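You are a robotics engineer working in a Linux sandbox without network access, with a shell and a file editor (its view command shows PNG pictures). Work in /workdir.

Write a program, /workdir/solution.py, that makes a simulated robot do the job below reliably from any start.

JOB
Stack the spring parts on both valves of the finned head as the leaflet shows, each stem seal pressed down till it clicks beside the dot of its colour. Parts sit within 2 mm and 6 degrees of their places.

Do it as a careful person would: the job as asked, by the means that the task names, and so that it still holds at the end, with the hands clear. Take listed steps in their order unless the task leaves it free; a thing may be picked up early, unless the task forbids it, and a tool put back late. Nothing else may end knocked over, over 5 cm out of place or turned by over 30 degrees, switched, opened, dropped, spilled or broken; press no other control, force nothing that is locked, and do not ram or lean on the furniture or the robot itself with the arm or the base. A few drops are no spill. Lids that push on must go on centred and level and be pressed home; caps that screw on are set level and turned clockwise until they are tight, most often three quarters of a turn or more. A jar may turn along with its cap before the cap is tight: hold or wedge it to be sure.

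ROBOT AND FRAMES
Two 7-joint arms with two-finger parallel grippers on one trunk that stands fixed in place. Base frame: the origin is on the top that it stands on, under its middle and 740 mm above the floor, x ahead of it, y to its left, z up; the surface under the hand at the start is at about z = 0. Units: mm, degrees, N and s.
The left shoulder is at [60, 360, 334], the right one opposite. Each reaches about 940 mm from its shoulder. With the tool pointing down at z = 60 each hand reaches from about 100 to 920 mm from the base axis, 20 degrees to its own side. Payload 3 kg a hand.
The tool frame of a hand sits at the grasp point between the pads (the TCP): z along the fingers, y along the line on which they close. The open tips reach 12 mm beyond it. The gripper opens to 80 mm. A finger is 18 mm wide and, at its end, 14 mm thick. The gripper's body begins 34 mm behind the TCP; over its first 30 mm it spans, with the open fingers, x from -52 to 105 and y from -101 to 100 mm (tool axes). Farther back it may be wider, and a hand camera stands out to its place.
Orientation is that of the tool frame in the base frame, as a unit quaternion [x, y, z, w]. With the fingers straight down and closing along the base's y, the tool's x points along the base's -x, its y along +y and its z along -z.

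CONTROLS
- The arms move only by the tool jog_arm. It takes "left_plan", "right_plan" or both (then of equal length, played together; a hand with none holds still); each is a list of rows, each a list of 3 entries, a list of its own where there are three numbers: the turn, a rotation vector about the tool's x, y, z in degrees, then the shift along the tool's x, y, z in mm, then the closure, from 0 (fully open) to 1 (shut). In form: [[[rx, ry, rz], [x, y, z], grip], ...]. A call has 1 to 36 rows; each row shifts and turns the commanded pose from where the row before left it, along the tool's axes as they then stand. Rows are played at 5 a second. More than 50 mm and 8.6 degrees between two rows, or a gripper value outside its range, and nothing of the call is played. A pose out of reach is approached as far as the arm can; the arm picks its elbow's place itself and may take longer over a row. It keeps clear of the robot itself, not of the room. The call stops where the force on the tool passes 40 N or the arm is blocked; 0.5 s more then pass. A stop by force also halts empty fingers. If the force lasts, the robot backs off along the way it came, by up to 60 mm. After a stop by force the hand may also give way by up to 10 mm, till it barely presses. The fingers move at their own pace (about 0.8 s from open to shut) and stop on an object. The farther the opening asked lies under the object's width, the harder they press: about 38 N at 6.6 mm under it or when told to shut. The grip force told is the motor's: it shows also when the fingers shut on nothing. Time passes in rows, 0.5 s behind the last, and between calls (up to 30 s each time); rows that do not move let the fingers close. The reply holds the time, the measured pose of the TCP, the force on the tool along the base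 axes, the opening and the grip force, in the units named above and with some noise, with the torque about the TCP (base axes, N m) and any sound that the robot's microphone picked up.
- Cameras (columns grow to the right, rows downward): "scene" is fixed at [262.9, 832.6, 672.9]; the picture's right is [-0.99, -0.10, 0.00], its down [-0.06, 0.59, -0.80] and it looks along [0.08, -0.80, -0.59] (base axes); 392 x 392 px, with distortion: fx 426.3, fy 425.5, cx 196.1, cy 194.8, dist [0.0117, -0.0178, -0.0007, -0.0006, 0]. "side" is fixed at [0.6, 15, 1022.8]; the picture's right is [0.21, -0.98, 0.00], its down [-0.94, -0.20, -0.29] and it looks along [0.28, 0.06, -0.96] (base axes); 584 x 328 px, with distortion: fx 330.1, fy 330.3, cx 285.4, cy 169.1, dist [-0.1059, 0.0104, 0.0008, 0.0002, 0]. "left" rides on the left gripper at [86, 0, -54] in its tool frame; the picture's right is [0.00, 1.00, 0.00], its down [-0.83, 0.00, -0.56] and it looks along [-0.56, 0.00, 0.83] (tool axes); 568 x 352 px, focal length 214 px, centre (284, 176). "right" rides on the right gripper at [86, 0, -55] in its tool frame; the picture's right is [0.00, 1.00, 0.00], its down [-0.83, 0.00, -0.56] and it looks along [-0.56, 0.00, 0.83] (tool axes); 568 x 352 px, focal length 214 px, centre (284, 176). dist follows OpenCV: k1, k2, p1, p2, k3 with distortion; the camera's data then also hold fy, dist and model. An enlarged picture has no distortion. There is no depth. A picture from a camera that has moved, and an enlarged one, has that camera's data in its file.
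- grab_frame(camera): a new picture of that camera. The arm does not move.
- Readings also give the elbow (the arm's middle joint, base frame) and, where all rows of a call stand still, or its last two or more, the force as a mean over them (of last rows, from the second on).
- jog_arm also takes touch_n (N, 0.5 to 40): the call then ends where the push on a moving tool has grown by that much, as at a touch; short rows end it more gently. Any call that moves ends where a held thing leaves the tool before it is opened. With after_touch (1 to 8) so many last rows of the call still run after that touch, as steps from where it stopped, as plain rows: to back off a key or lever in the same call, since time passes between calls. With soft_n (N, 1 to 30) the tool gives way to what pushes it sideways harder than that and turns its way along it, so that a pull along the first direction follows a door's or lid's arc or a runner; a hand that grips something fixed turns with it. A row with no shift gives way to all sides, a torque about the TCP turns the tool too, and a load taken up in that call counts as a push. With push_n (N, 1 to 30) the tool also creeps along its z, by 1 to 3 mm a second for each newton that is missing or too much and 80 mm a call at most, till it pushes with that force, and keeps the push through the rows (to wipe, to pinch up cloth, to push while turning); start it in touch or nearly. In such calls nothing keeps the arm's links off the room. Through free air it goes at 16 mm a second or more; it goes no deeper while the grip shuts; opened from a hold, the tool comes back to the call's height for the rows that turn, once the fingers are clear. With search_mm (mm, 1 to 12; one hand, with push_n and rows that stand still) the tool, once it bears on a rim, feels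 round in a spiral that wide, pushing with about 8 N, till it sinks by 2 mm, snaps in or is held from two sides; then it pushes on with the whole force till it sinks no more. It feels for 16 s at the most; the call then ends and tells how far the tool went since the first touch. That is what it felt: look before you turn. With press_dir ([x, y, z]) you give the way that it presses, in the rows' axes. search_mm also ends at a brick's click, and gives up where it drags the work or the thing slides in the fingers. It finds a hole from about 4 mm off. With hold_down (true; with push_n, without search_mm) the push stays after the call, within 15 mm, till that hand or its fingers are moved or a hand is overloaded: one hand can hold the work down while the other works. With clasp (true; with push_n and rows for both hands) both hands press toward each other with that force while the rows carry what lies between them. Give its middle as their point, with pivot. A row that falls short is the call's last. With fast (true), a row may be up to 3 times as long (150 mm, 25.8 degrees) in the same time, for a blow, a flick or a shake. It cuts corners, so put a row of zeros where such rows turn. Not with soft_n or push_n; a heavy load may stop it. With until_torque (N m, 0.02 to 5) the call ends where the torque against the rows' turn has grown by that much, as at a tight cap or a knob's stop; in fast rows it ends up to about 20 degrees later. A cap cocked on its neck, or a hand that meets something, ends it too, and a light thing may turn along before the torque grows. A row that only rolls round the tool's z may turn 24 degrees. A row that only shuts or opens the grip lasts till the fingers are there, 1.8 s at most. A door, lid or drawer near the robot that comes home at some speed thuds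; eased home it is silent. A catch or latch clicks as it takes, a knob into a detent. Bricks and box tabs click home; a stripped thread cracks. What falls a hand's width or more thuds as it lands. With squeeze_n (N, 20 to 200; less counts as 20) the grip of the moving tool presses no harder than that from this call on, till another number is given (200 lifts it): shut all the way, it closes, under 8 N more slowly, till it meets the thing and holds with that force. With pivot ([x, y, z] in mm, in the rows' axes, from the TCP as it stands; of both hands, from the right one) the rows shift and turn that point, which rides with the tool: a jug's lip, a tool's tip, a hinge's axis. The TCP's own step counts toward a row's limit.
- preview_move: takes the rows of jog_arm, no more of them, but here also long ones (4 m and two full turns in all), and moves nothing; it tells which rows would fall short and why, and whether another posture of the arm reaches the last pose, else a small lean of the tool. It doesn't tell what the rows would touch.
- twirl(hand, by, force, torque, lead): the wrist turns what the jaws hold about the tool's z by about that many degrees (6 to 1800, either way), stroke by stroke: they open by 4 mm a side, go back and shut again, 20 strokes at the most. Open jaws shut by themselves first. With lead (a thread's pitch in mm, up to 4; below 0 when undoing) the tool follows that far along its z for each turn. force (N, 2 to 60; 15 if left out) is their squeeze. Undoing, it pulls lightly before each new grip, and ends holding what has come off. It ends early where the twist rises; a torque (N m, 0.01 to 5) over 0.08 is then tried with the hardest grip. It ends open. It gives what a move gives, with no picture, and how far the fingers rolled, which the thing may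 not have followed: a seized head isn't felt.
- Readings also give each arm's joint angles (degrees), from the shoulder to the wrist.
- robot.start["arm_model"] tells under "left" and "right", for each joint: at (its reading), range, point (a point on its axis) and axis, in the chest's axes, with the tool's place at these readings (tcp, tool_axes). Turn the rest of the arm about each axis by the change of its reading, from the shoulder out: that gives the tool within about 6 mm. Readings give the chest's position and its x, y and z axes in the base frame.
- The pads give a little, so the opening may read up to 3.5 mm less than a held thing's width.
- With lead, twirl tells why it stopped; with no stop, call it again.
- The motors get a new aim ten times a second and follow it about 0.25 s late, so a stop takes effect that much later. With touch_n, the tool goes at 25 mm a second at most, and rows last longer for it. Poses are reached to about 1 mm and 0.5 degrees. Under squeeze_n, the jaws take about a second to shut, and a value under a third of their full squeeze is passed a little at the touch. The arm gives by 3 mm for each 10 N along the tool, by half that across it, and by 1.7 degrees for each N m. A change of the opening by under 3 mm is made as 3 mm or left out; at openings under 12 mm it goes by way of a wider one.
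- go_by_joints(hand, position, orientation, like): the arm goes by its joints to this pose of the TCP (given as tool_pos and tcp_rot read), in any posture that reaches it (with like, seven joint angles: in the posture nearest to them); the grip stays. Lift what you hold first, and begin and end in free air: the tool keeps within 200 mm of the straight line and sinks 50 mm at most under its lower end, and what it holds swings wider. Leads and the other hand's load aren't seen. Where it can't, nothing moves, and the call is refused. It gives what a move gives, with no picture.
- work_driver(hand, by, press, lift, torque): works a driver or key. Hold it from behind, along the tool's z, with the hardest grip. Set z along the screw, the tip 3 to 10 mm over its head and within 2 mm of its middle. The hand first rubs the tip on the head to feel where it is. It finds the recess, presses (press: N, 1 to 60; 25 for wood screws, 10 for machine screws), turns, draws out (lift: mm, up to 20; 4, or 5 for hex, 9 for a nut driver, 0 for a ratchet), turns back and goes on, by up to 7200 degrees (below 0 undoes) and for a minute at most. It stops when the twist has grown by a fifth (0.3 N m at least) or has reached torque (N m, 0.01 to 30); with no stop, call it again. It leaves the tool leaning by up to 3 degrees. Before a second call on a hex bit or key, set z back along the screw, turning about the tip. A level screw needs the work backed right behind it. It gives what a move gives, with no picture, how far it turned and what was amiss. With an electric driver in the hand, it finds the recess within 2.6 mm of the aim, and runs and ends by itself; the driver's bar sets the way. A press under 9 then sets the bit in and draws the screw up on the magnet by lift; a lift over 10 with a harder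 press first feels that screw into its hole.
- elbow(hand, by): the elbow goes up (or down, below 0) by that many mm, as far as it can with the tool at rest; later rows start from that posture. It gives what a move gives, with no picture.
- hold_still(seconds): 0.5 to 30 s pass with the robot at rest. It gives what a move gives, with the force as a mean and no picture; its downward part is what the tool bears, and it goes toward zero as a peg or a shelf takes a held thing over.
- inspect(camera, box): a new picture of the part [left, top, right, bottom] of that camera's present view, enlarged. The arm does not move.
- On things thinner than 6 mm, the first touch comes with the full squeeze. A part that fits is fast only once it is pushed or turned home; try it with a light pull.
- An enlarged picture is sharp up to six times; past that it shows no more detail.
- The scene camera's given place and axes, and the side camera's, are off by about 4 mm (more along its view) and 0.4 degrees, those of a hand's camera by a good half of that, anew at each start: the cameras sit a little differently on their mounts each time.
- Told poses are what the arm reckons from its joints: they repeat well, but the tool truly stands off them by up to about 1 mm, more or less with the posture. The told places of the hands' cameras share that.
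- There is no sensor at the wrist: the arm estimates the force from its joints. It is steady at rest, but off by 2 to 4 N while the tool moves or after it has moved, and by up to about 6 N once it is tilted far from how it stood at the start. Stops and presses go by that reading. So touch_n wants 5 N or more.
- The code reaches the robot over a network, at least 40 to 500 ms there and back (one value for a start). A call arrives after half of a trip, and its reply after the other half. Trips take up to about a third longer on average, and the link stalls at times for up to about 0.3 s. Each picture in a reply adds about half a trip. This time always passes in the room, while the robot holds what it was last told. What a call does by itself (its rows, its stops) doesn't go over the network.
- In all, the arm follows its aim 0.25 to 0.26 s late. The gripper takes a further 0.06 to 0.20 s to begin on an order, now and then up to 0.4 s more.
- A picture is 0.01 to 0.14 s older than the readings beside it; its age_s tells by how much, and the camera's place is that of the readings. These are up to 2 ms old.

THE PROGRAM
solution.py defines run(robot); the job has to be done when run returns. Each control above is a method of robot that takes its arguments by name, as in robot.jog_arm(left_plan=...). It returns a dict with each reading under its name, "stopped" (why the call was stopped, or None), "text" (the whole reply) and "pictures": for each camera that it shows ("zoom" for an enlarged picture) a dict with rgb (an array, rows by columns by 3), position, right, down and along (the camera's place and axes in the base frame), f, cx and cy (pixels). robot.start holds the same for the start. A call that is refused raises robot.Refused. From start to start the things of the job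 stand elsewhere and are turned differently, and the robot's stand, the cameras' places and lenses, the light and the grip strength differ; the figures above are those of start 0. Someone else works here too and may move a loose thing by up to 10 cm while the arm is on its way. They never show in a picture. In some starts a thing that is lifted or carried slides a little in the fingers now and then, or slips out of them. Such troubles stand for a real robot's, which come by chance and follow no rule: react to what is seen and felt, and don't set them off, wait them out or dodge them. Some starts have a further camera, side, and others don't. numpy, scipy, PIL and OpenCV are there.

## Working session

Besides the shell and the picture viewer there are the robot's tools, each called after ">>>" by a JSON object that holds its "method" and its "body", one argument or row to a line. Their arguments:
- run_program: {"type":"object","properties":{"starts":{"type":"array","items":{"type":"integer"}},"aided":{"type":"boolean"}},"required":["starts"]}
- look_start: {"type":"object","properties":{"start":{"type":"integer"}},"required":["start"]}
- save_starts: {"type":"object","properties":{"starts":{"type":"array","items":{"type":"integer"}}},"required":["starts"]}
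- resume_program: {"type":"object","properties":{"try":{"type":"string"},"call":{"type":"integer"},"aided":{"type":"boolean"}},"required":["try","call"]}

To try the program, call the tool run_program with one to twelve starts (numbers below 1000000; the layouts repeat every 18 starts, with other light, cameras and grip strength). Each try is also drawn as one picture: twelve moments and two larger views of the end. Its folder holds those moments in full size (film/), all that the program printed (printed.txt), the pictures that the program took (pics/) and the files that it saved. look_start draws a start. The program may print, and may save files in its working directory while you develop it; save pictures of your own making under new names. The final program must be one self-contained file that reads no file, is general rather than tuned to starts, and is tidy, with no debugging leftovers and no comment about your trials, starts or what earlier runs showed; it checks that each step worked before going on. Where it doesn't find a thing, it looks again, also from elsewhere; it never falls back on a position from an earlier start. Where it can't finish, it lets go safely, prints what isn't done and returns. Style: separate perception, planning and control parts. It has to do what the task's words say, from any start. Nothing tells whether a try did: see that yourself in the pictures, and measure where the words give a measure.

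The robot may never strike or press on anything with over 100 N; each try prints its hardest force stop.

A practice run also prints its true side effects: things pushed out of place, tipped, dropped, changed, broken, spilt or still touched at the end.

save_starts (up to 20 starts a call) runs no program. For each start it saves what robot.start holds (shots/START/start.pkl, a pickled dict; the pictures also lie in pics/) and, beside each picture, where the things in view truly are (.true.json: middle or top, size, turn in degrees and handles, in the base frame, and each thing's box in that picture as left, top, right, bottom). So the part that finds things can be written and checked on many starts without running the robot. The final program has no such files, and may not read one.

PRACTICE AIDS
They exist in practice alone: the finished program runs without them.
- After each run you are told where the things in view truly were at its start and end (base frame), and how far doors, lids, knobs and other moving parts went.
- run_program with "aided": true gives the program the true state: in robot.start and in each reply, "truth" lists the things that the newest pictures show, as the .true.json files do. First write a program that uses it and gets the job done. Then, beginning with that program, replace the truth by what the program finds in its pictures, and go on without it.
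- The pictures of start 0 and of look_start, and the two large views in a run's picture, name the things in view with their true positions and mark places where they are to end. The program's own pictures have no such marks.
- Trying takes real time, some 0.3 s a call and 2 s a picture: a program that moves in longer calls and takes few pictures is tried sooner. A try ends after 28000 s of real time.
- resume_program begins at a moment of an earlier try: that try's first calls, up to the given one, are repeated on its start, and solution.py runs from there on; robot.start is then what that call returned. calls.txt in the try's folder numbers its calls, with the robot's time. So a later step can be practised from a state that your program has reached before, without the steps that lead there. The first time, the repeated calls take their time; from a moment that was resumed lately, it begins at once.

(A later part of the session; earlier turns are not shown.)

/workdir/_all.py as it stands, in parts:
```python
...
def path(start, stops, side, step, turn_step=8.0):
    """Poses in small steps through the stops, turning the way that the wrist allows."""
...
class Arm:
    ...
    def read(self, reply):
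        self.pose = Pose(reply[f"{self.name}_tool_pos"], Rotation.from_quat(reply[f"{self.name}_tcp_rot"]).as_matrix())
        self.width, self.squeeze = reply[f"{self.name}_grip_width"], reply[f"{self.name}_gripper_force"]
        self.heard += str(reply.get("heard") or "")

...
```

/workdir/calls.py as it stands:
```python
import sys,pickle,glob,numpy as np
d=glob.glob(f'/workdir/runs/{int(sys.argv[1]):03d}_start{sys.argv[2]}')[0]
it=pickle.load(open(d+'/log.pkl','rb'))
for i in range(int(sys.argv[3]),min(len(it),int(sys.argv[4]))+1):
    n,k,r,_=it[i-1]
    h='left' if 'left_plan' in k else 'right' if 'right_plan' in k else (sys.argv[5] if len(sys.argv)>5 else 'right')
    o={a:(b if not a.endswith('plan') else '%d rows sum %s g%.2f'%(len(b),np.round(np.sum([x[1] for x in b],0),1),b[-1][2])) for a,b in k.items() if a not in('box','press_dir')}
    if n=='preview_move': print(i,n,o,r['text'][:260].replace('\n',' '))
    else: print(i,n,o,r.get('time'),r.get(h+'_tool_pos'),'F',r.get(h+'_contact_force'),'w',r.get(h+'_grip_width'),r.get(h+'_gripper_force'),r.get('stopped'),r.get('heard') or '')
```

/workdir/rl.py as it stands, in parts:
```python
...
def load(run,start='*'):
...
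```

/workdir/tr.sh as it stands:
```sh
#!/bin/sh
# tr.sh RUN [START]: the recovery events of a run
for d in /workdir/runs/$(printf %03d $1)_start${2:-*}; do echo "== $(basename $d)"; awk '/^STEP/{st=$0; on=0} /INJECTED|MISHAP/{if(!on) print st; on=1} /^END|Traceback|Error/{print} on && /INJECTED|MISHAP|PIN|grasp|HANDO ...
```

>>> {"method": "run_program", "body": {
  "starts": [2,5,11,16,7,13]
}}

```text
start 2: the program ran to its end; ended at 827 s after 579 calls; force stops 0; side effects: none; picture: runs/035_start2/film.png
truly, at the start (base frame, mm): finned head middle [314.0, 0.0, 54.0], turned -151.0 degrees; spring seat middle [272.0, 155.0, 16.0], turned -90.0 degrees; inner spring middle [270.0, -237.0, 23.0], turned -80.0 degrees; outer spring middle [282.0, -306.0, 25.0], turned -80.0 degrees; spring retainer middle [272.0, 265.0, 16.0], turned -90.0 degrees; spring seat middle [328.0, 155.0, 16.0], turned -90.0 degrees; inner spring middle [325.0, -227.0, 23.0], turned -80.0 degrees; outer spring middle [337.0, -296.0, 25.0], turned -80.0 degrees; spring retainer middle [328.0, 265.0, 16.0], turned -90.0 degrees; green stem seal middle [272.0, 210.0, 11.0], turned -90.0 degrees; red stem seal middle [328.0, 210.0, 11.0], turned -90.0 degrees; spring leaflet middle [548.0, -49.0, 133.0], turned -88.0 degrees; spring tray middle [304.0, -267.0, 8.0], turned -80.0 degrees; seal tray middle [300.0, 210.0, 9.0], turned -90.0 degrees
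truly, at the end (base frame, mm): finned head middle [314.0, 0.0, 54.0], turned -151.0 degrees; spring seat middle [339.0, 14.0, 61.0], turned -82.0 degrees; inner spring middle [339.0, 14.0, 81.0], turned -109.0 degrees; outer spring middle [339.0, 14.0, 81.0], turned -124.0 degrees; spring retainer middle [339.0, 14.0, 99.0], turned 48.0 degrees; spring seat middle [288.0, -14.0, 61.0], turned -75.0 degrees; inner spring middle [288.0, -14.0, 81.0], turned -95.0 degrees; outer spring middle [288.0, -14.0, 81.0], turned -139.0 degrees; spring retainer middle [288.0, -14.0, 99.0], turned -42.0 degrees; green stem seal middle [339.0, 14.0, 71.0], turned -74.0 degrees; red stem seal middle [288.0, -14.0, 71.0], turned -76.0 degrees; spring leaflet middle [548.0, -49.0, 133.0], turned -88.0 degrees; seal tray middle [300.0, 210.0, 9.0], turned -90.0 degrees; spring tray middle [304.0, -266.0, 8.0], turned -80.0 degrees
Looking again: the spring retainer slipped out of the fingers
Looking again: the spring retainer slipped out of the fingers
Looking again: the spring retainer slipped out of the fingers
Looking again: the spring retainer slipped out of the fingers

start 5: the program ran to its end; ended at 936 s after 550 calls; force stops 0; side effects: none; picture: runs/035_start5/film.png
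truly, at the start (base frame, mm): finned head middle [310.0, 2.0, 54.0], turned 107.0 degrees; spring seat middle [272.0, 155.0, 16.0], turned -90.0 degrees; inner spring middle [247.0, -188.0, 23.0], turned -87.0 degrees; outer spring middle [251.0, -258.0, 25.0], turned -87.0 degrees; spring retainer middle [272.0, 265.0, 16.0], turned -90.0 degrees; spring seat middle [328.0, 155.0, 16.0], turned -90.0 degrees; inner spring middle [303.0, -185.0, 23.0], turned -87.0 degrees; outer spring middle [307.0, -255.0, 25.0], turned -87.0 degrees; spring retainer middle [328.0, 265.0, 16.0], turned -90.0 degrees; green stem seal middle [272.0, 210.0, 11.0], turned -90.0 degrees; red stem seal middle [328.0, 210.0, 11.0], turned -90.0 degrees; spring leaflet middle [565.0, -86.0, 133.0], turned -92.0 degrees; seal tray middle [300.0, 210.0, 9.0], turned -90.0 degrees; spring tray middle [277.0, -222.0, 8.0], turned -87.0 degrees
truly, at the end (base frame, mm): finned head middle [310.0, 2.0, 54.0], turned 107.0 degrees; spring seat middle [318.0, -25.0, 61.0], turned -90.0 degrees; inner spring middle [318.0, -26.0, 81.0], turned -60.0 degrees; outer spring middle [318.0, -25.0, 81.0], turned -44.0 degrees; spring retainer middle [302.0, 30.0, 99.0], turned -89.0 degrees; spring seat middle [302.0, 30.0, 61.0], turned -150.0 degrees; inner spring middle [302.0, 30.0, 81.0], turned -88.0 degrees; outer spring middle [302.0, 30.0, 81.0], turned -118.0 degrees; spring retainer middle [318.0, -25.0, 99.0], turned -163.0 degrees; green stem seal middle [318.0, -26.0, 71.0], turned -91.0 degrees; red stem seal middle [302.0, 30.0, 71.0], turned -91.0 degrees; spring leaflet middle [565.0, -86.0, 133.0], turned -92.0 degrees; seal tray middle [300.0, 208.0, 9.0], turned -90.0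 degrees; spring tray middle [277.0, -222.0, 8.0], turned -87.0 degrees
Looking again: the spring retainer slipped out of the fingers
Looking again: the spring retainer slipped out of the fingers
Looking again: the spring retainer slipped out of the fingers

start 11: the program ran to its end; ended at 1110 s after 638 calls; force stops 0; side effects: exhaust outer spring is still touched; picture: runs/035_start11/film.png
truly, at the start (base frame, mm): finned head middle [326.0, -25.0, 54.0], turned 31.0 degrees; spring seat middle [261.0, 157.0, 16.0], turned -92.0 degrees; inner spring middle [272.0, -199.0, 23.0], turned -110.0 degrees; outer spring middle [249.0, -265.0, 25.0], turned -110.0 degrees; spring retainer middle [265.0, 267.0, 16.0], turned -92.0 degrees; spring seat middle [317.0, 155.0, 16.0], turned -92.0 degrees; inner spring middle [325.0, -218.0, 23.0], turned -110.0 degrees; outer spring middle [301.0, -284.0, 25.0], turned -110.0 degrees; spring retainer middle [321.0, 265.0, 16.0], turned -92.0 degrees; green stem seal middle [263.0, 212.0, 11.0], turned -92.0 degrees; red stem seal middle [319.0, 210.0, 11.0], turned -92.0 degrees; spring leaflet middle [561.0, 57.0, 133.0], turned -87.0 degrees; seal tray middle [291.0, 211.0, 9.0], turned -92.0 degrees; spring tray middle [287.0, -242.0, 8.0], turned -110.0 degrees
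truly, at the end (base frame, mm): finned head middle [326.0, -25.0, 54.0], turned 31.0 degrees; spring seat middle [301.0, -40.0, 61.0], turned -32.0 degrees; inner spring middle [350.0, -10.0, 81.0], turned -107.0 degrees; outer spring middle [350.0, -10.0, 81.0], turned -108.0 degrees; spring retainer middle [265.0, 267.0, 16.0], turned -92.0 degrees; spring seat middle [351.0, -10.0, 61.0], turned -136.0 degrees; inner spring middle [300.0, -39.0, 81.0], turned -108.0 degrees; outer spring middle [287.0, 0.0, 330.0], turned 165.0 degrees; spring retainer middle [321.0, 265.0, 16.0], turned -92.0 degrees; green stem seal middle [301.0, -40.0, 71.0], turned -62.0 degrees; red stem seal middle [351.0, -10.0, 71.0], turned -92.0 degrees; spring leaflet middle [561.0, 57.0, 133.0], turned -87.0 degrees; seal tray middle [292.0, 211.0, 9.0], turned -92.0 degrees; spring tray middle [287.0, -241.0, 8.0], turned -109.0 degrees
Looking again: the green stem seal slipped out of the fingers
Looking again: the outer spring slipped out of the fingers
Looking again: the left hand was stopped on its way
Looking again: the left hand was stopped on its way
Looking again: the left hand was stopped on its way
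Looking again: the left hand was stopped on its way
Looking again: the left hand was stopped on its way
Looking again: the left hand was stopped on its way
Looking again: the left hand was stopped on its way
Looking again: the left hand was stopped on its way
Looking again: the left hand was stopped on its way
Looking again: the left hand was stopped on its way
Looking again: the left hand was stopped on its way
Giving up: the outer spring can't be brought home. Not done: outer spring by the green dot, spring retainer by the red dot, spring retainer by the green dot

start 16: the program ran to its end; ended at 793 s after 585 calls; force stops 0; side effects: none; picture: runs/035_start16/film.png
truly, at the start (base frame, mm): finned head middle [335.0, -38.0, 54.0], turned -170.0 degrees; spring seat middle [278.0, 148.0, 16.0], turned -80.0 degrees; inner spring middle [275.0, -236.0, 23.0], turned -69.0 degrees; outer spring middle [300.0, -301.0, 25.0], turned -69.0 degrees; spring retainer middle [258.0, 256.0, 16.0], turned -80.0 degrees; spring seat middle [333.0, 158.0, 16.0], turned -80.0 degrees; inner spring middle [327.0, -215.0, 23.0], turned -69.0 degrees; outer spring middle [352.0, -280.0, 25.0], turned -69.0 degrees; spring retainer middle [313.0, 266.0, 16.0], turned -80.0 degrees; green stem seal middle [268.0, 202.0, 11.0], turned -80.0 degrees; red stem seal middle [323.0, 212.0, 11.0], turned -80.0 degrees; spring leaflet middle [572.0, 51.0, 133.0], turned -89.0 degrees; spring tray middle [313.0, -258.0, 8.0], turned -69.0 degrees; seal tray middle [296.0, 207.0, 9.0], turned -80.0 degrees
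truly, at the end (base frame, mm): finned head middle [334.0, -38.0, 54.0], turned -170.0 degrees; spring seat middle [306.0, -43.0, 61.0], turned -79.0 degrees; inner spring middle [363.0, -33.0, 81.0], turned -37.0 degrees; outer spring middle [363.0, -33.0, 81.0], turned -113.0 degrees; spring retainer middle [363.0, -33.0, 99.0], turned -16.0 degrees; spring seat middle [363.0, -33.0, 61.0], turned -79.0 degrees; inner spring middle [306.0, -44.0, 81.0], turned -40.0 degrees; outer spring middle [306.0, -43.0, 81.0], turned -9.0 degrees; spring retainer middle [306.0, -43.0, 99.0], turned -100.0 degrees; green stem seal middle [363.0, -33.0, 71.0], turned -70.0 degrees; red stem seal middle [306.0, -43.0, 71.0], turned -80.0 degrees; spring leaflet middle [572.0, 51.0, 133.0], turned -89.0 degrees; seal tray middle [295.0, 207.0, 9.0], turned -79.0 degrees; spring tray middle [313.0, -258.0, 8.0], turned -69.0 degrees
Looking again: the spring retainer slipped out of the fingers
Looking again: the spring retainer slipped out of the fingers
Looking again: the spring retainer slipped out of the fingers
Looking again: the spring retainer slipped out of the fingers

start 7: the program ran to its end; ended at 772 s after 521 calls; force stops 1, the hardest at 40 N; side effects: none; picture: runs/035_start7/film.png
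truly, at the start (base frame, mm): finned head middle [282.0, -105.0, 54.0], turned 3.0 degrees; spring seat middle [272.0, 55.0, 16.0], turned -90.0 degrees; inner spring middle [260.0, -275.0, 23.0], turned -94.0 degrees; outer spring middle [255.0, -344.0, 25.0], turned -94.0 degrees; spring retainer middle [272.0, 165.0, 16.0], turned -90.0 degrees; spring seat middle [328.0, 55.0, 16.0], turned -90.0 degrees; inner spring middle [316.0, -279.0, 23.0], turned -94.0 degrees; outer spring middle [311.0, -348.0, 25.0], turned -94.0 degrees; spring retainer middle [328.0, 165.0, 16.0], turned -90.0 degrees; green stem seal middle [272.0, 110.0, 11.0], turned -90.0 degrees; red stem seal middle [328.0, 110.0, 11.0], turned -90.0 degrees; spring leaflet middle [521.0, -174.0, 133.0], turned -83.0 degrees; spring tray middle [285.0, -311.0, 8.0], turned -94.0 degrees; seal tray middle [300.0, 110.0, 9.0], turned -90.0 degrees
truly, at the end (base frame, mm): finned head middle [282.0, -104.0, 54.0], turned 3.0 degrees; spring seat middle [311.0, -103.0, 61.0], turned 15.0 degrees; inner spring middle [311.0, -103.0, 81.0], turned -95.0 degrees; outer spring middle [310.0, -103.0, 81.0], turned -138.0 degrees; spring retainer middle [310.0, -103.0, 99.0], turned -120.0 degrees; spring seat middle [253.0, -106.0, 61.0], turned -45.0 degrees; inner spring middle [253.0, -106.0, 81.0], turned -94.0 degrees; outer spring middle [253.0, -106.0, 81.0], turned -94.0 degrees; spring retainer middle [253.0, -106.0, 99.0], turned -78.0 degrees; green stem seal middle [253.0, -106.0, 71.0], turned -92.0 degrees; red stem seal middle [311.0, -103.0, 71.0], turned -90.0 degrees; seal tray middle [299.0, 109.0, 9.0], turned -90.0 degrees; spring leaflet middle [521.0, -174.0, 133.0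], turned -83.0 degrees
Looking again: the outer spring slipped out of the fingers
Looking again: the spring retainer slipped out of the fingers
Looking again: the spring retainer slipped out of the fingers

start 13: the program ran to its end; ended at 1100 s after 804 calls; force stops 2, the hardest at 45 N; side effects: none; picture: runs/035_start13/film.png
truly, at the start (base frame, mm): finned head middle [185.0, -19.0, 54.0], turned -90.0 degrees; spring seat middle [222.0, 155.0, 16.0], turned -90.0 degrees; inner spring middle [199.0, -207.0, 23.0], turned -92.0 degrees; outer spring middle [196.0, -277.0, 25.0], turned -92.0 degrees; spring retainer middle [222.0, 265.0, 16.0], turned -90.0 degrees; spring seat middle [278.0, 155.0, 16.0], turned -90.0 degrees; inner spring middle [255.0, -210.0, 23.0], turned -92.0 degrees; outer spring middle [252.0, -280.0, 25.0], turned -92.0 degrees; spring retainer middle [278.0, 265.0, 16.0], turned -90.0 degrees; spring leaflet middle [477.0, -84.0, 133.0], turned -84.0 degrees; seal tray middle [250.0, 210.0, 9.0], turned -90.0 degrees
truly, at the end (base frame, mm): finned head middle [184.0, -19.0, 54.0], turned -90.0 degrees; spring seat middle [184.0, -48.0, 61.0], turned -44.0 degrees; inner spring middle [184.0, -48.0, 81.0], turned -91.0 degrees; outer spring middle [271.0, 13.0, 15.0], turned 90.0 degrees; spring retainer middle [200.0, -20.0, 63.0], turned 122.0 degrees; spring seat middle [184.0, 10.0, 61.0], turned -27.0 degrees; inner spring middle [184.0, 10.0, 81.0], turned -88.0 degrees; outer spring middle [184.0, 10.0, 81.0], turned -165.0 degrees; spring retainer middle [57.0, -23.0, 5.0], turned -27.0 degrees; green stem seal middle [184.0, 10.0, 71.0], turned -102.0 degrees; red stem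 seal middle [184.0, -48.0, 71.0], turned -90.0 degrees; spring leaflet middle [477.0, -84.0, 133.0], turned -84.0 degrees; seal tray middle [250.0, 209.0, 9.0], turned -90.0 degrees; spring tray middle [226.0, -244.0, 8.0], turned -92.0 degrees
Looking again: the spring retainer slipped out of the fingers
Looking again: the spring retainer slipped out of the fingers
Looking again: no hand can get at the spring retainer
Looking again: no hand can get at the spring retainer
Looking again: the spring retainer slipped out of the fingers
Looking again: no hand can get at the spring retainer
Looking again: the spring retainer isn't where it was
Looking again: the left hand was stopped on its way
Looking again: the spring retainer slipped out of the fingers
Looking again: the spring retainer isn't seen in its place
Looking again: the spring retainer isn't where it was
Looking again: the spring retainer isn't where it was
Looking again: the spring retainer isn't where it was
Looking again: no hand can get at the spring retainer
Giving up: the spring retainer can't be brought home. Not done: spring retainer by the green dot
```

```bash
cd /workdir; ./tr.sh 35 11 | head -40; ./tr.sh 35 13
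```

```text
== 035_start11
STEP green seal green #165 t [234.7]
!! MISHAP #179 the green seal slipped out of the fingers
 #198 PIN green seal OK s 0.65 t 0.83 [263.82 212.22 11.22] lean 0.4 px 5.6
 grasp #202 right [263.82 212.22 19.22] yaw 90 tilt 0 open 12 inhand [0. 0. 8.] slant 0 bite 6.5
 shut #210 14.0 44.2
 #216 held s 0.74 [ 0.94 -0.76 7.26] tilt [-0.13 -0.9 ] kept [ 0.94 -0.76 7.26]
 #220 right {'touch_n': 14} [301.2, -39.5, 79.9] F [-2.6, -1.9, 5.8] w 14.0 44.0 
 #221 right {'push_n': 25} [300.9, -39.5, 78.6] F [-5.4, -10.7, 26.8] w 14.3 44.0 snap 
STEP outer green #317 t [484.8]
!! MISHAP #331 the outer slipped out of the fingers
 #350 PIN outer OK s 0.63 t 0.43 [ 283.13 -313.79 22.11] lean 79.5 px 3.3
 grasp #354 left [ 289.94 -302.87 20.26] yaw -122 tilt 8 open 12 inhand [-13. -0. -0.04] slant 88 bite 15.5
 shut #360 28.1 43.6
 HANDOVER #361 inhand [-13.13 -0. -1. ] slant 87 bite 15.5
 handed #372 inhand [-13.13 -0. -1. ] slant 87 bite 15.5
 SETDOWN #372 inhand [-13.13 -0. -1. ] slant 87 bite 15.5
!! MISHAP #375 the left hand was stopped on its way
 HANDOVER #386 inhand [-13.13 -0. -1. ] slant 87 bite 15.5
 handed #397 inhand [-13.13 -0. -1. ] slant 87 bite 15.5
 SETDOWN #397 inhand [-13.13 -0. -1. ] slant 87 bite 15.5
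!! MISHAP #400 the left hand was stopped on its way
 HANDOVER #411 inhand [-13.13 -0. -1. ] slant 87 bite 15.5
 handed #422 inhand [-13.13 -0. -1. ] slant 87 bite 15.5
 SETDOWN #422 inhand [-13.13 -0. -1. ] slant 87 bite 15.5
!! MISHAP #425 the left hand was stopped on its way
 HANDOVER #436 inhand [-13.13 -0. -1. ] slant 87 bite 15.5
 handed #447 inhand [-13.13 -0. -1. ] slant 87 bite 15.5
 SETDOWN #447 inhand [-13.13 -0. -1. ] slant 87 bite 15.5
!! MISHAP #450 the left hand was stopped on its way
 HANDOVER #461 inhand [-13.13 -0. -1. ] slant 87 bite 15.5
 handed #472 inhand [-13.13 -0. -1. ] slant 87 bite 15.5
 SETDOWN #472 inhand [-13.13 -0. -1. ] slant 87 bite 15.5
!! MISHAP #475 the left hand was stopped on its way
 HANDOVER #486 inhand [-13.13 -0. -1. ] slant 87 bite 15.5
 handed #497 inhand [-13.13 -0. -1. ] slant 87 bite 15.5
 SETDOWN #497 inhand [-13.13 -0. -1. ] slant 87 bite 15.5
!! MISHAP #501 the left hand was stopped on its way
 HANDOVER #512 inhand [-13.13 -0. -1. ] slant 87 bite 15.5
 handed #523 inhand [-13.13 -0. -1. ] slant 87 bite 15.5
== 035_start13
STEP retainer red #327 t [386.1]
 INJECTED DROP #356 14 16 [187.37 -24.98 133.28]
!! MISHAP #358 the retainer slipped out of the fingers
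 #385 PIN retainer OK s 0.58 t 0.32 [199.92 -24.3 62.53] lean 179.8 px 4.3
 grasp #389 right [278.38 264.02 25.5 ] yaw 0 tilt 0 open 12 inhand [ 0. 0. 10.] slant 0 bite 2.5
 shut #395 28.1 35.1
 INJECTED DROP #398 1 17 [277.9 263.7 114.13]
!! MISHAP #400 the retainer slipped out of the fingers
 #419 PIN retainer OK s 0.69 t 0.38 [278.17 263.14 15.62] lean 0.5 px 4.6
 grasp #423 right [278.17 263.14 25.62] yaw 30 tilt 0 open 12 inhand [ 0. 0. 10.] slant 0 bite 2.5
 shut #429 28.1 35.3
 #435 held s 0.84 [-0.59 -0.41 9.68] tilt [ 1.17 -0.15] kept [-0.59 -0.41 9.68]
 #439 right {'touch_n': 14} [183.6, -48.4, 113.4] F [1.3, -0.5, -0.7] w 28.1 34.7 
STEP retainer green #444 t [555.1]
!! MISHAP #444 no hand can get at the retainer
 #463 PIN retainer OK s 0.72 t 0.10 [185.83 -50.14 57.59] lean 11.2 px 3.9
!! MISHAP #463 no hand can get at the retainer
 #481 PIN retainer OK s 0.60 t -0.02 [179.48 -50.3 91.48] lean 33.9 px 4.5
 grasp #499 left [184.79 -49.71 99.93] yaw 14 tilt 32 open 12 inhand [ 0. 0. 10.] slant 2 bite 2.5
 shut #505 28.5 35.1
 INJECTED DROP #508 4 7 [184.98 -0.65 140.99]
!! MISHAP #510 the retainer slipped out of the fingers
 #538 PIN retainer no s 0.36 t -0.33 [340.23 -20.37 38.15] lean 177.0 px 5.2
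 #546 PIN retainer OK s 0.56 t 0.34 [200.76 -20.82 62.83] lean 179.8 px 4.8
!! MISHAP #546 no hand can get at the retainer
 #565 PIN retainer OK s 0.52 t -0.07 [184.93 -48.41 85.05] lean 55.3 px 4.6
 grasp #568 left [187.1 -45.68 92.86] yaw -133 tilt 24 open 12 inhand [0. 0. 8.55] slant 31 bite 2.5
!! MISHAP #569 the retainer isn't where it was
 #596 PIN retainer OK s 0.51 t -0.18 [340.52 -20.63 34.32] lean 10.6 px 4.7
 grasp #600 left [340.52 -22.45 44.15] yaw -0 tilt 11 open 12 inhand [ 0. 0. 10.] slant 1 bite 2.5
 shut #606 29.0 35.0
 #612 held s 0.34 [ 0.09 -0.05 7.37] tilt [ 0.22 -15.98] kept [0.15 0. 9.76]
!! MISHAP #613 the left hand was stopped on its way
 INJECTED DROP #624 10 11 [184.56 9.05 133.27]
!! MISHAP #626 the retainer slipped out of the fingers
 #645 PIN retainer OK s 0.54 t -0.00 [184.57 8.67 95.23] lean 11.8 px 4.6
 grasp #648 left [183.41 7.9 105.11] yaw 30 tilt 8 open 12 inhand [0. 0. 9.98] slant 4 bite 2.5
 shut #654 28.3 35.6
 #660 held s 0.35 [-0.07 0.25 7.18] tilt [-0.07 3.88] kept [ 0.03 0. 10.24]
 #664 left {'touch_n': 14} [186.0, 9.6, 113.7] F [-3.4, 0.1, 0.3] w 28.3 35.1 
!! MISHAP #669 the retainer isn't seen in its place
 #688 PIN retainer no s 0.38 t -0.09 [184.1 7.97 101.15] lean 171.0 px 4.8
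 #696 PIN retainer OK s 0.44 t -0.10 [254.63 12.05 16.2 ] lean 97.5 px 4.6
 grasp #700 left [261.9 12.47 16.53] yaw 3 tilt 32 open 12 inhand [6. 0. 4.14] slant 66 bite 2.5
!! MISHAP #701 the retainer isn't where it was
 #720 PIN retainer no s 0.38 t -0.23 [258.01 15.28 20.58] lean 78.2 px 4.8
 #728 PIN retainer OK s 0.42 t -0.32 [286.81 12.72 18.59] lean 89.3 px 4.7
 grasp #732 left [288.5 12.88 22.41] yaw 5 tilt 24 open 12 inhand [0. 0. 4.18] slant 65 bite 2.5
!! MISHAP #733 the retainer isn't where it was
 #752 PIN retainer OK s 0.42 t -0.08 [272.01 11.75 13.25] lean 96.2 px 4.6
 grasp #756 left [274.3 11.91 16.93] yaw 5 tilt 32 open 12 inhand [0. 0. 4.35] slant 64 bite 2.5
!! MISHAP #757 the retainer isn't where it was
 #776 PIN retainer no s 0.40 t -0.43 [285.35 12.35 15.98] lean 92.7 px 4.7
 #800 PIN retainer OK s 0.58 t 0.28 [200.41 -20.6 62.23] lean 179.7 px 4.3
!! MISHAP #800 no hand can get at the retainer
!! MISHAP #800 the retainer can't be brought home
END real 1086 s cpu 239 s #804
```

```bash
cd /workdir; cat > t_slips.py <<'EOF'
import glob,os,re,pickle,numpy as np
np.set_printoptions(suppress=True,precision=0)
for d in sorted(glob.glob('runs/0*_start*')):
    if not os.path.exists(d+'/trace.txt') or not os.path.exists(d+'/log.pkl'): continue
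    L=open(d+'/trace.txt').read().split('\n'); it=None
    for i,l in enumerate(L):
        m=re.match(r'!! MISHAP #(\d+) the (.*) slipped',l)
        if m and not any('INJECTED' in x for x in L[i-2:i]):
            it=it or pickle.load(open(d+'/log.pkl','rb')); n=int(m[1])
            sh=[x for x in L[:i] if 'shut #' in x]
            if not sh: continue
            s=int(re.search(r'#(\d+)',sh[-1])[1])
            js=[(j,x) for j,x in enumerate(it[:n],1) if x[0]=='jog_arm']
            j,x=js[-2]; h=[k for k in x[1] if k.endswith('plan')][0][:-5]
            r0=it[s-1][2]
            print(d[5:],m[2],'calls after shut',j-s,'dt %.1f'%(x[2]['time']-r0['time']),'d',np.subtract(x[2][h+'_tool_pos'],r0[h+'_tool_pos']),(x[2]['stopped'] or '')[-50:])
EOF
python t_slips.py
```

```text
027_start7 spring seat calls after shut 1 dt 1.3 d [-0.  0. 55.] 
028_start11 green stem seal calls after shut 11 dt 22.6 d [ -37.  -28. -140.] 
030_start12 red stem seal calls after shut 1 dt 1.4 d [ 0.  0. 55.] 
030_start12 spring retainer calls after shut 1 dt 1.2 d [-0. -0. 55.] 
031_start14 spring seat calls after shut 1 dt 1.2 d [ 0.  1. 55.] 
032_start8 spring seat calls after shut 1 dt 1.3 d [-0. -1. 54.] 
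033_start11 outer spring calls after shut 3 dt 3.8 d [ 26.  68. 113.] e tool; the commanded pose is now the measured one
033_start16 outer spring calls after shut 1 dt 1.2 d [ 1.  1. 55.] e tool; the commanded pose is now the measured one
033_start5 inner spring calls after shut 3 dt 3.7 d [  0.  21. 112.] e tool; the commanded pose is now the measured one
033_start5 outer spring calls after shut 3 dt 3.5 d [ -1.   0. 110.] e tool; the commanded pose is now the measured one
035_start11 green stem seal calls after shut 1 dt 1.4 d [-1. -0. 55.] 
035_start11 outer spring calls after shut 3 dt 3.4 d [ -1.  28. 113.] e tool; the commanded pose is now the measured one
035_start7 outer spring calls after shut 1 dt 1.5 d [-0.  0. 55.] e tool; the commanded pose is now the measured one
```

```bash
cd /workdir; python calls.py 35 11 361 386 left | cut -c1-330
```

```text
361 jog_arm {'left_plan': '3 rows sum [ -7.9   0.4 -54.4] g1.00'} 567.2 [288.6, -303.3, 73.6] F [-0.1, 2.5, 0.0] w 28.3 44.0 None 
362 preview_move {'left_plan': '7 rows sum [ 236.9  -44.2 -280.7] g1.00'} every row is in reach
363 jog_arm {'left_plan': '18 rows sum [ 230.5  -33.  -290.2] g1.00'} 572.3 [339.7, 8.1, 251.5] F [-1.8, 0.3, -2.3] w 28.3 44.1 None 
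364 hold_still {'seconds': 0.6} 573.8 [339.8, 7.9, 251.5] F [-1.3, 0.2, -2.0] w 28.3 44.1 None 
365 preview_move {'right_plan': '8 rows sum [-27.8 283.1 344.9] g0.71'} every row is in reach
366 jog_arm {'right_plan': '17 rows sum [-39.3 274.4 303.3] g0.47'} 578.4 [339.7, -44.7, 304.0] F [-0.2, -1.9, -3.6] w 42.1 0.1 None 
367 hold_still {'seconds': 0.6} 579.8 [339.8, 8.0, 251.5] F [-0.9, 0.5, -1.9] w 28.3 43.6 None 
368 inspect {'camera': 'right'} None None F None w None None None 
369 jog_arm {'right_plan': '2 rows sum [  0.   0. -70.] g0.47'} 582.8 [339.9, -93.1, 353.8] F [-1.3, -1.5, -3.7] w 42.1 0.1 None 
370 jog_arm {'right_plan': '17 rows sum [  42.  -242.7 -250.6] g0.47'} 587.7 [481.0, -398.9, 500.5] F [-1.1, 0.1, -0.3] w 42.1 0.1 None 
371 go_by_joints {'hand': 'right', 'position': [480.0, -400.0, 500.0], 'like': [14.6, -9.0, 4.7, 125.5, 0.8, 63.4, 18.9], 'orientation': [0.0, 1.0, 0.0, 0.0]} 588.8 [339.8, 7.9, 251.5] F [-1.1, 0.3, -2.1] w 28.3 44.8 None 
372 go_by_joints {'hand': 'left', 'position': [290.0, 0.0, 360.0], 'like': [-0.3, -13.5, 4.4, 135.8, 1.2, 57.8, 3.3], 'orientation': [0.0, 0.992546151641322, 0.0, -0.12186934340514748]} 593.4 [290.0, -0.0, 360.3] F [0.4, -0.5, 2.3] w 28.3 43.5 None 
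373 preview_move {'left_plan': '9 rows sum [-169.5 -280.2  321. ] g1.00'} every row is in reach
374 jog_arm {'left_plan': '16 rows sum [-161.7 -280.2  197.7] g1.00'} 597.8 [420.4, -280.4, 139.5] F [0.2, -0.2, 0.8] w 28.3 43.8 None 
375 jog_arm {'left_plan': '5 rows sum [ -4.6   0.  100.1] g1.00', 'touch_n': 9} 602.9 [421.3, -280.7, 46.0] F [-2.1, 2.7, 1.4] w 28.3 43.8 stopped in row 5 (left hand): the force on the tool changed by as much as was asked; the commanded pose now lies on the row's line, as far along as the tool got 
376 jog_arm {'left_plan': '3 rows sum [  2.3   0.  -55. ] g1.00'} 604.5 [419.9, -280.1, 101.0] F [0.0, 0.9, 0.8] w 28.3 43.9 None 
377 preview_move {'left_plan': '7 rows sum [ 159.4  280.7 -240.3] g1.00'} every row is in reach
378 jog_arm {'left_plan': '18 rows sum [ 161.5  280.7 -238.7] g1.00'} 609.3 [289.7, -0.1, 359.8] F [-1.3, 0.5, 0.6] w 28.3 44.1 None 
379 hold_still {'seconds': 0.6} 610.8 [289.7, 0.0, 360.1] F [-1.2, 0.4, 1.1] w 28.3 43.6 None 
380 preview_move {'left_plan': '1 rows sum [-0.3  0.   0. ] g1.00'} every row is in reach
381 jog_arm {'left_plan': '1 rows sum [-0.3  0.   0. ] g1.00'} 612.2 [290.6, 0.0, 359.9] F [-1.3, 0.3, 1.2] w 28.3 44.5 None 
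382 hold_still {'seconds': 0.6} 613.7 [290.6, 0.1, 359.8] F [-1.1, 0.4, 1.3] w 28.3 43.9 None 
383 grab_frame {'camera': 'left'} None None F None w None None None 
384 inspect {'camera': 'left'} None None F None w None None None 
385 inspect {'camera': 'left'} None None F None w None None None 
386 inspect {'camera': 'left'} None None F None w None None None 
```

```bash
cd /workdir && wc -l src/*.py && cat mk.sh && cat ed.py && cat tr.sh
```

```text
  108 src/a_geometry.py
  256 src/b_models.py
  452 src/c_fit.py
  418 src/d_plan.py
  193 src/e_arm.py
  420 src/f_job.py
  108 src/z_dev.py
 1955 total
#!/bin/sh
# mk.sh final | mk.sh [chance of an injected drop per carry]
cd /workdir
if [ "$1" = final ]; then cat src/[a-y]_*.py > solution.py; else cat src/[a-z]_*.py | sed "s/__INJECT__/${1:-0}/; s/__WHICH__/$2/; s/__STEPS__/${3:-:}/g" > solution.py; fi
python -c "import solution" && wc -l solution.py
def sub(f,a,b):
    s=open(f).read(); assert s.count(a)==1,(f,a,s.count(a)); open(f,'w').write(s.replace(a,b))
def cut(f,start,end,new):
    s=open(f).read(); a=s.index(start); b=s.index(end,a+1) if end else len(s); open(f,'w').write(s[:a]+new+s[b:])
a,b,c,d,e,f,z=['/workdir/src/'+n for n in 'a_geometry.py b_models.py c_fit.py d_plan.py e_arm.py f_job.py z_dev.py'.split()]
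#!/bin/sh
# tr.sh RUN [START]: the recovery events of a run
for d in /workdir/runs/$(printf %03d $1)_start${2:-*}; do echo "== $(basename $d)"; awk '/^STEP/{st=$0; on=0} /INJECTED|MISHAP/{if(!on) print st; on=1} /^END|Traceback|Error/{print} on && /INJECTED|MISHAP|PIN|grasp|HANDOVER|handed|SETDOWN|shut|push_n|passed its|held s|touch_n.: 14/' $d/trace.txt | sed 's/  */ /g; s/spring //; s/stem //' | grep -v -E 'PIN.* no s 0.[012]' | sed "s,the force on the tool,,; s,(the readings.*,," | cut -c1-130; done
```

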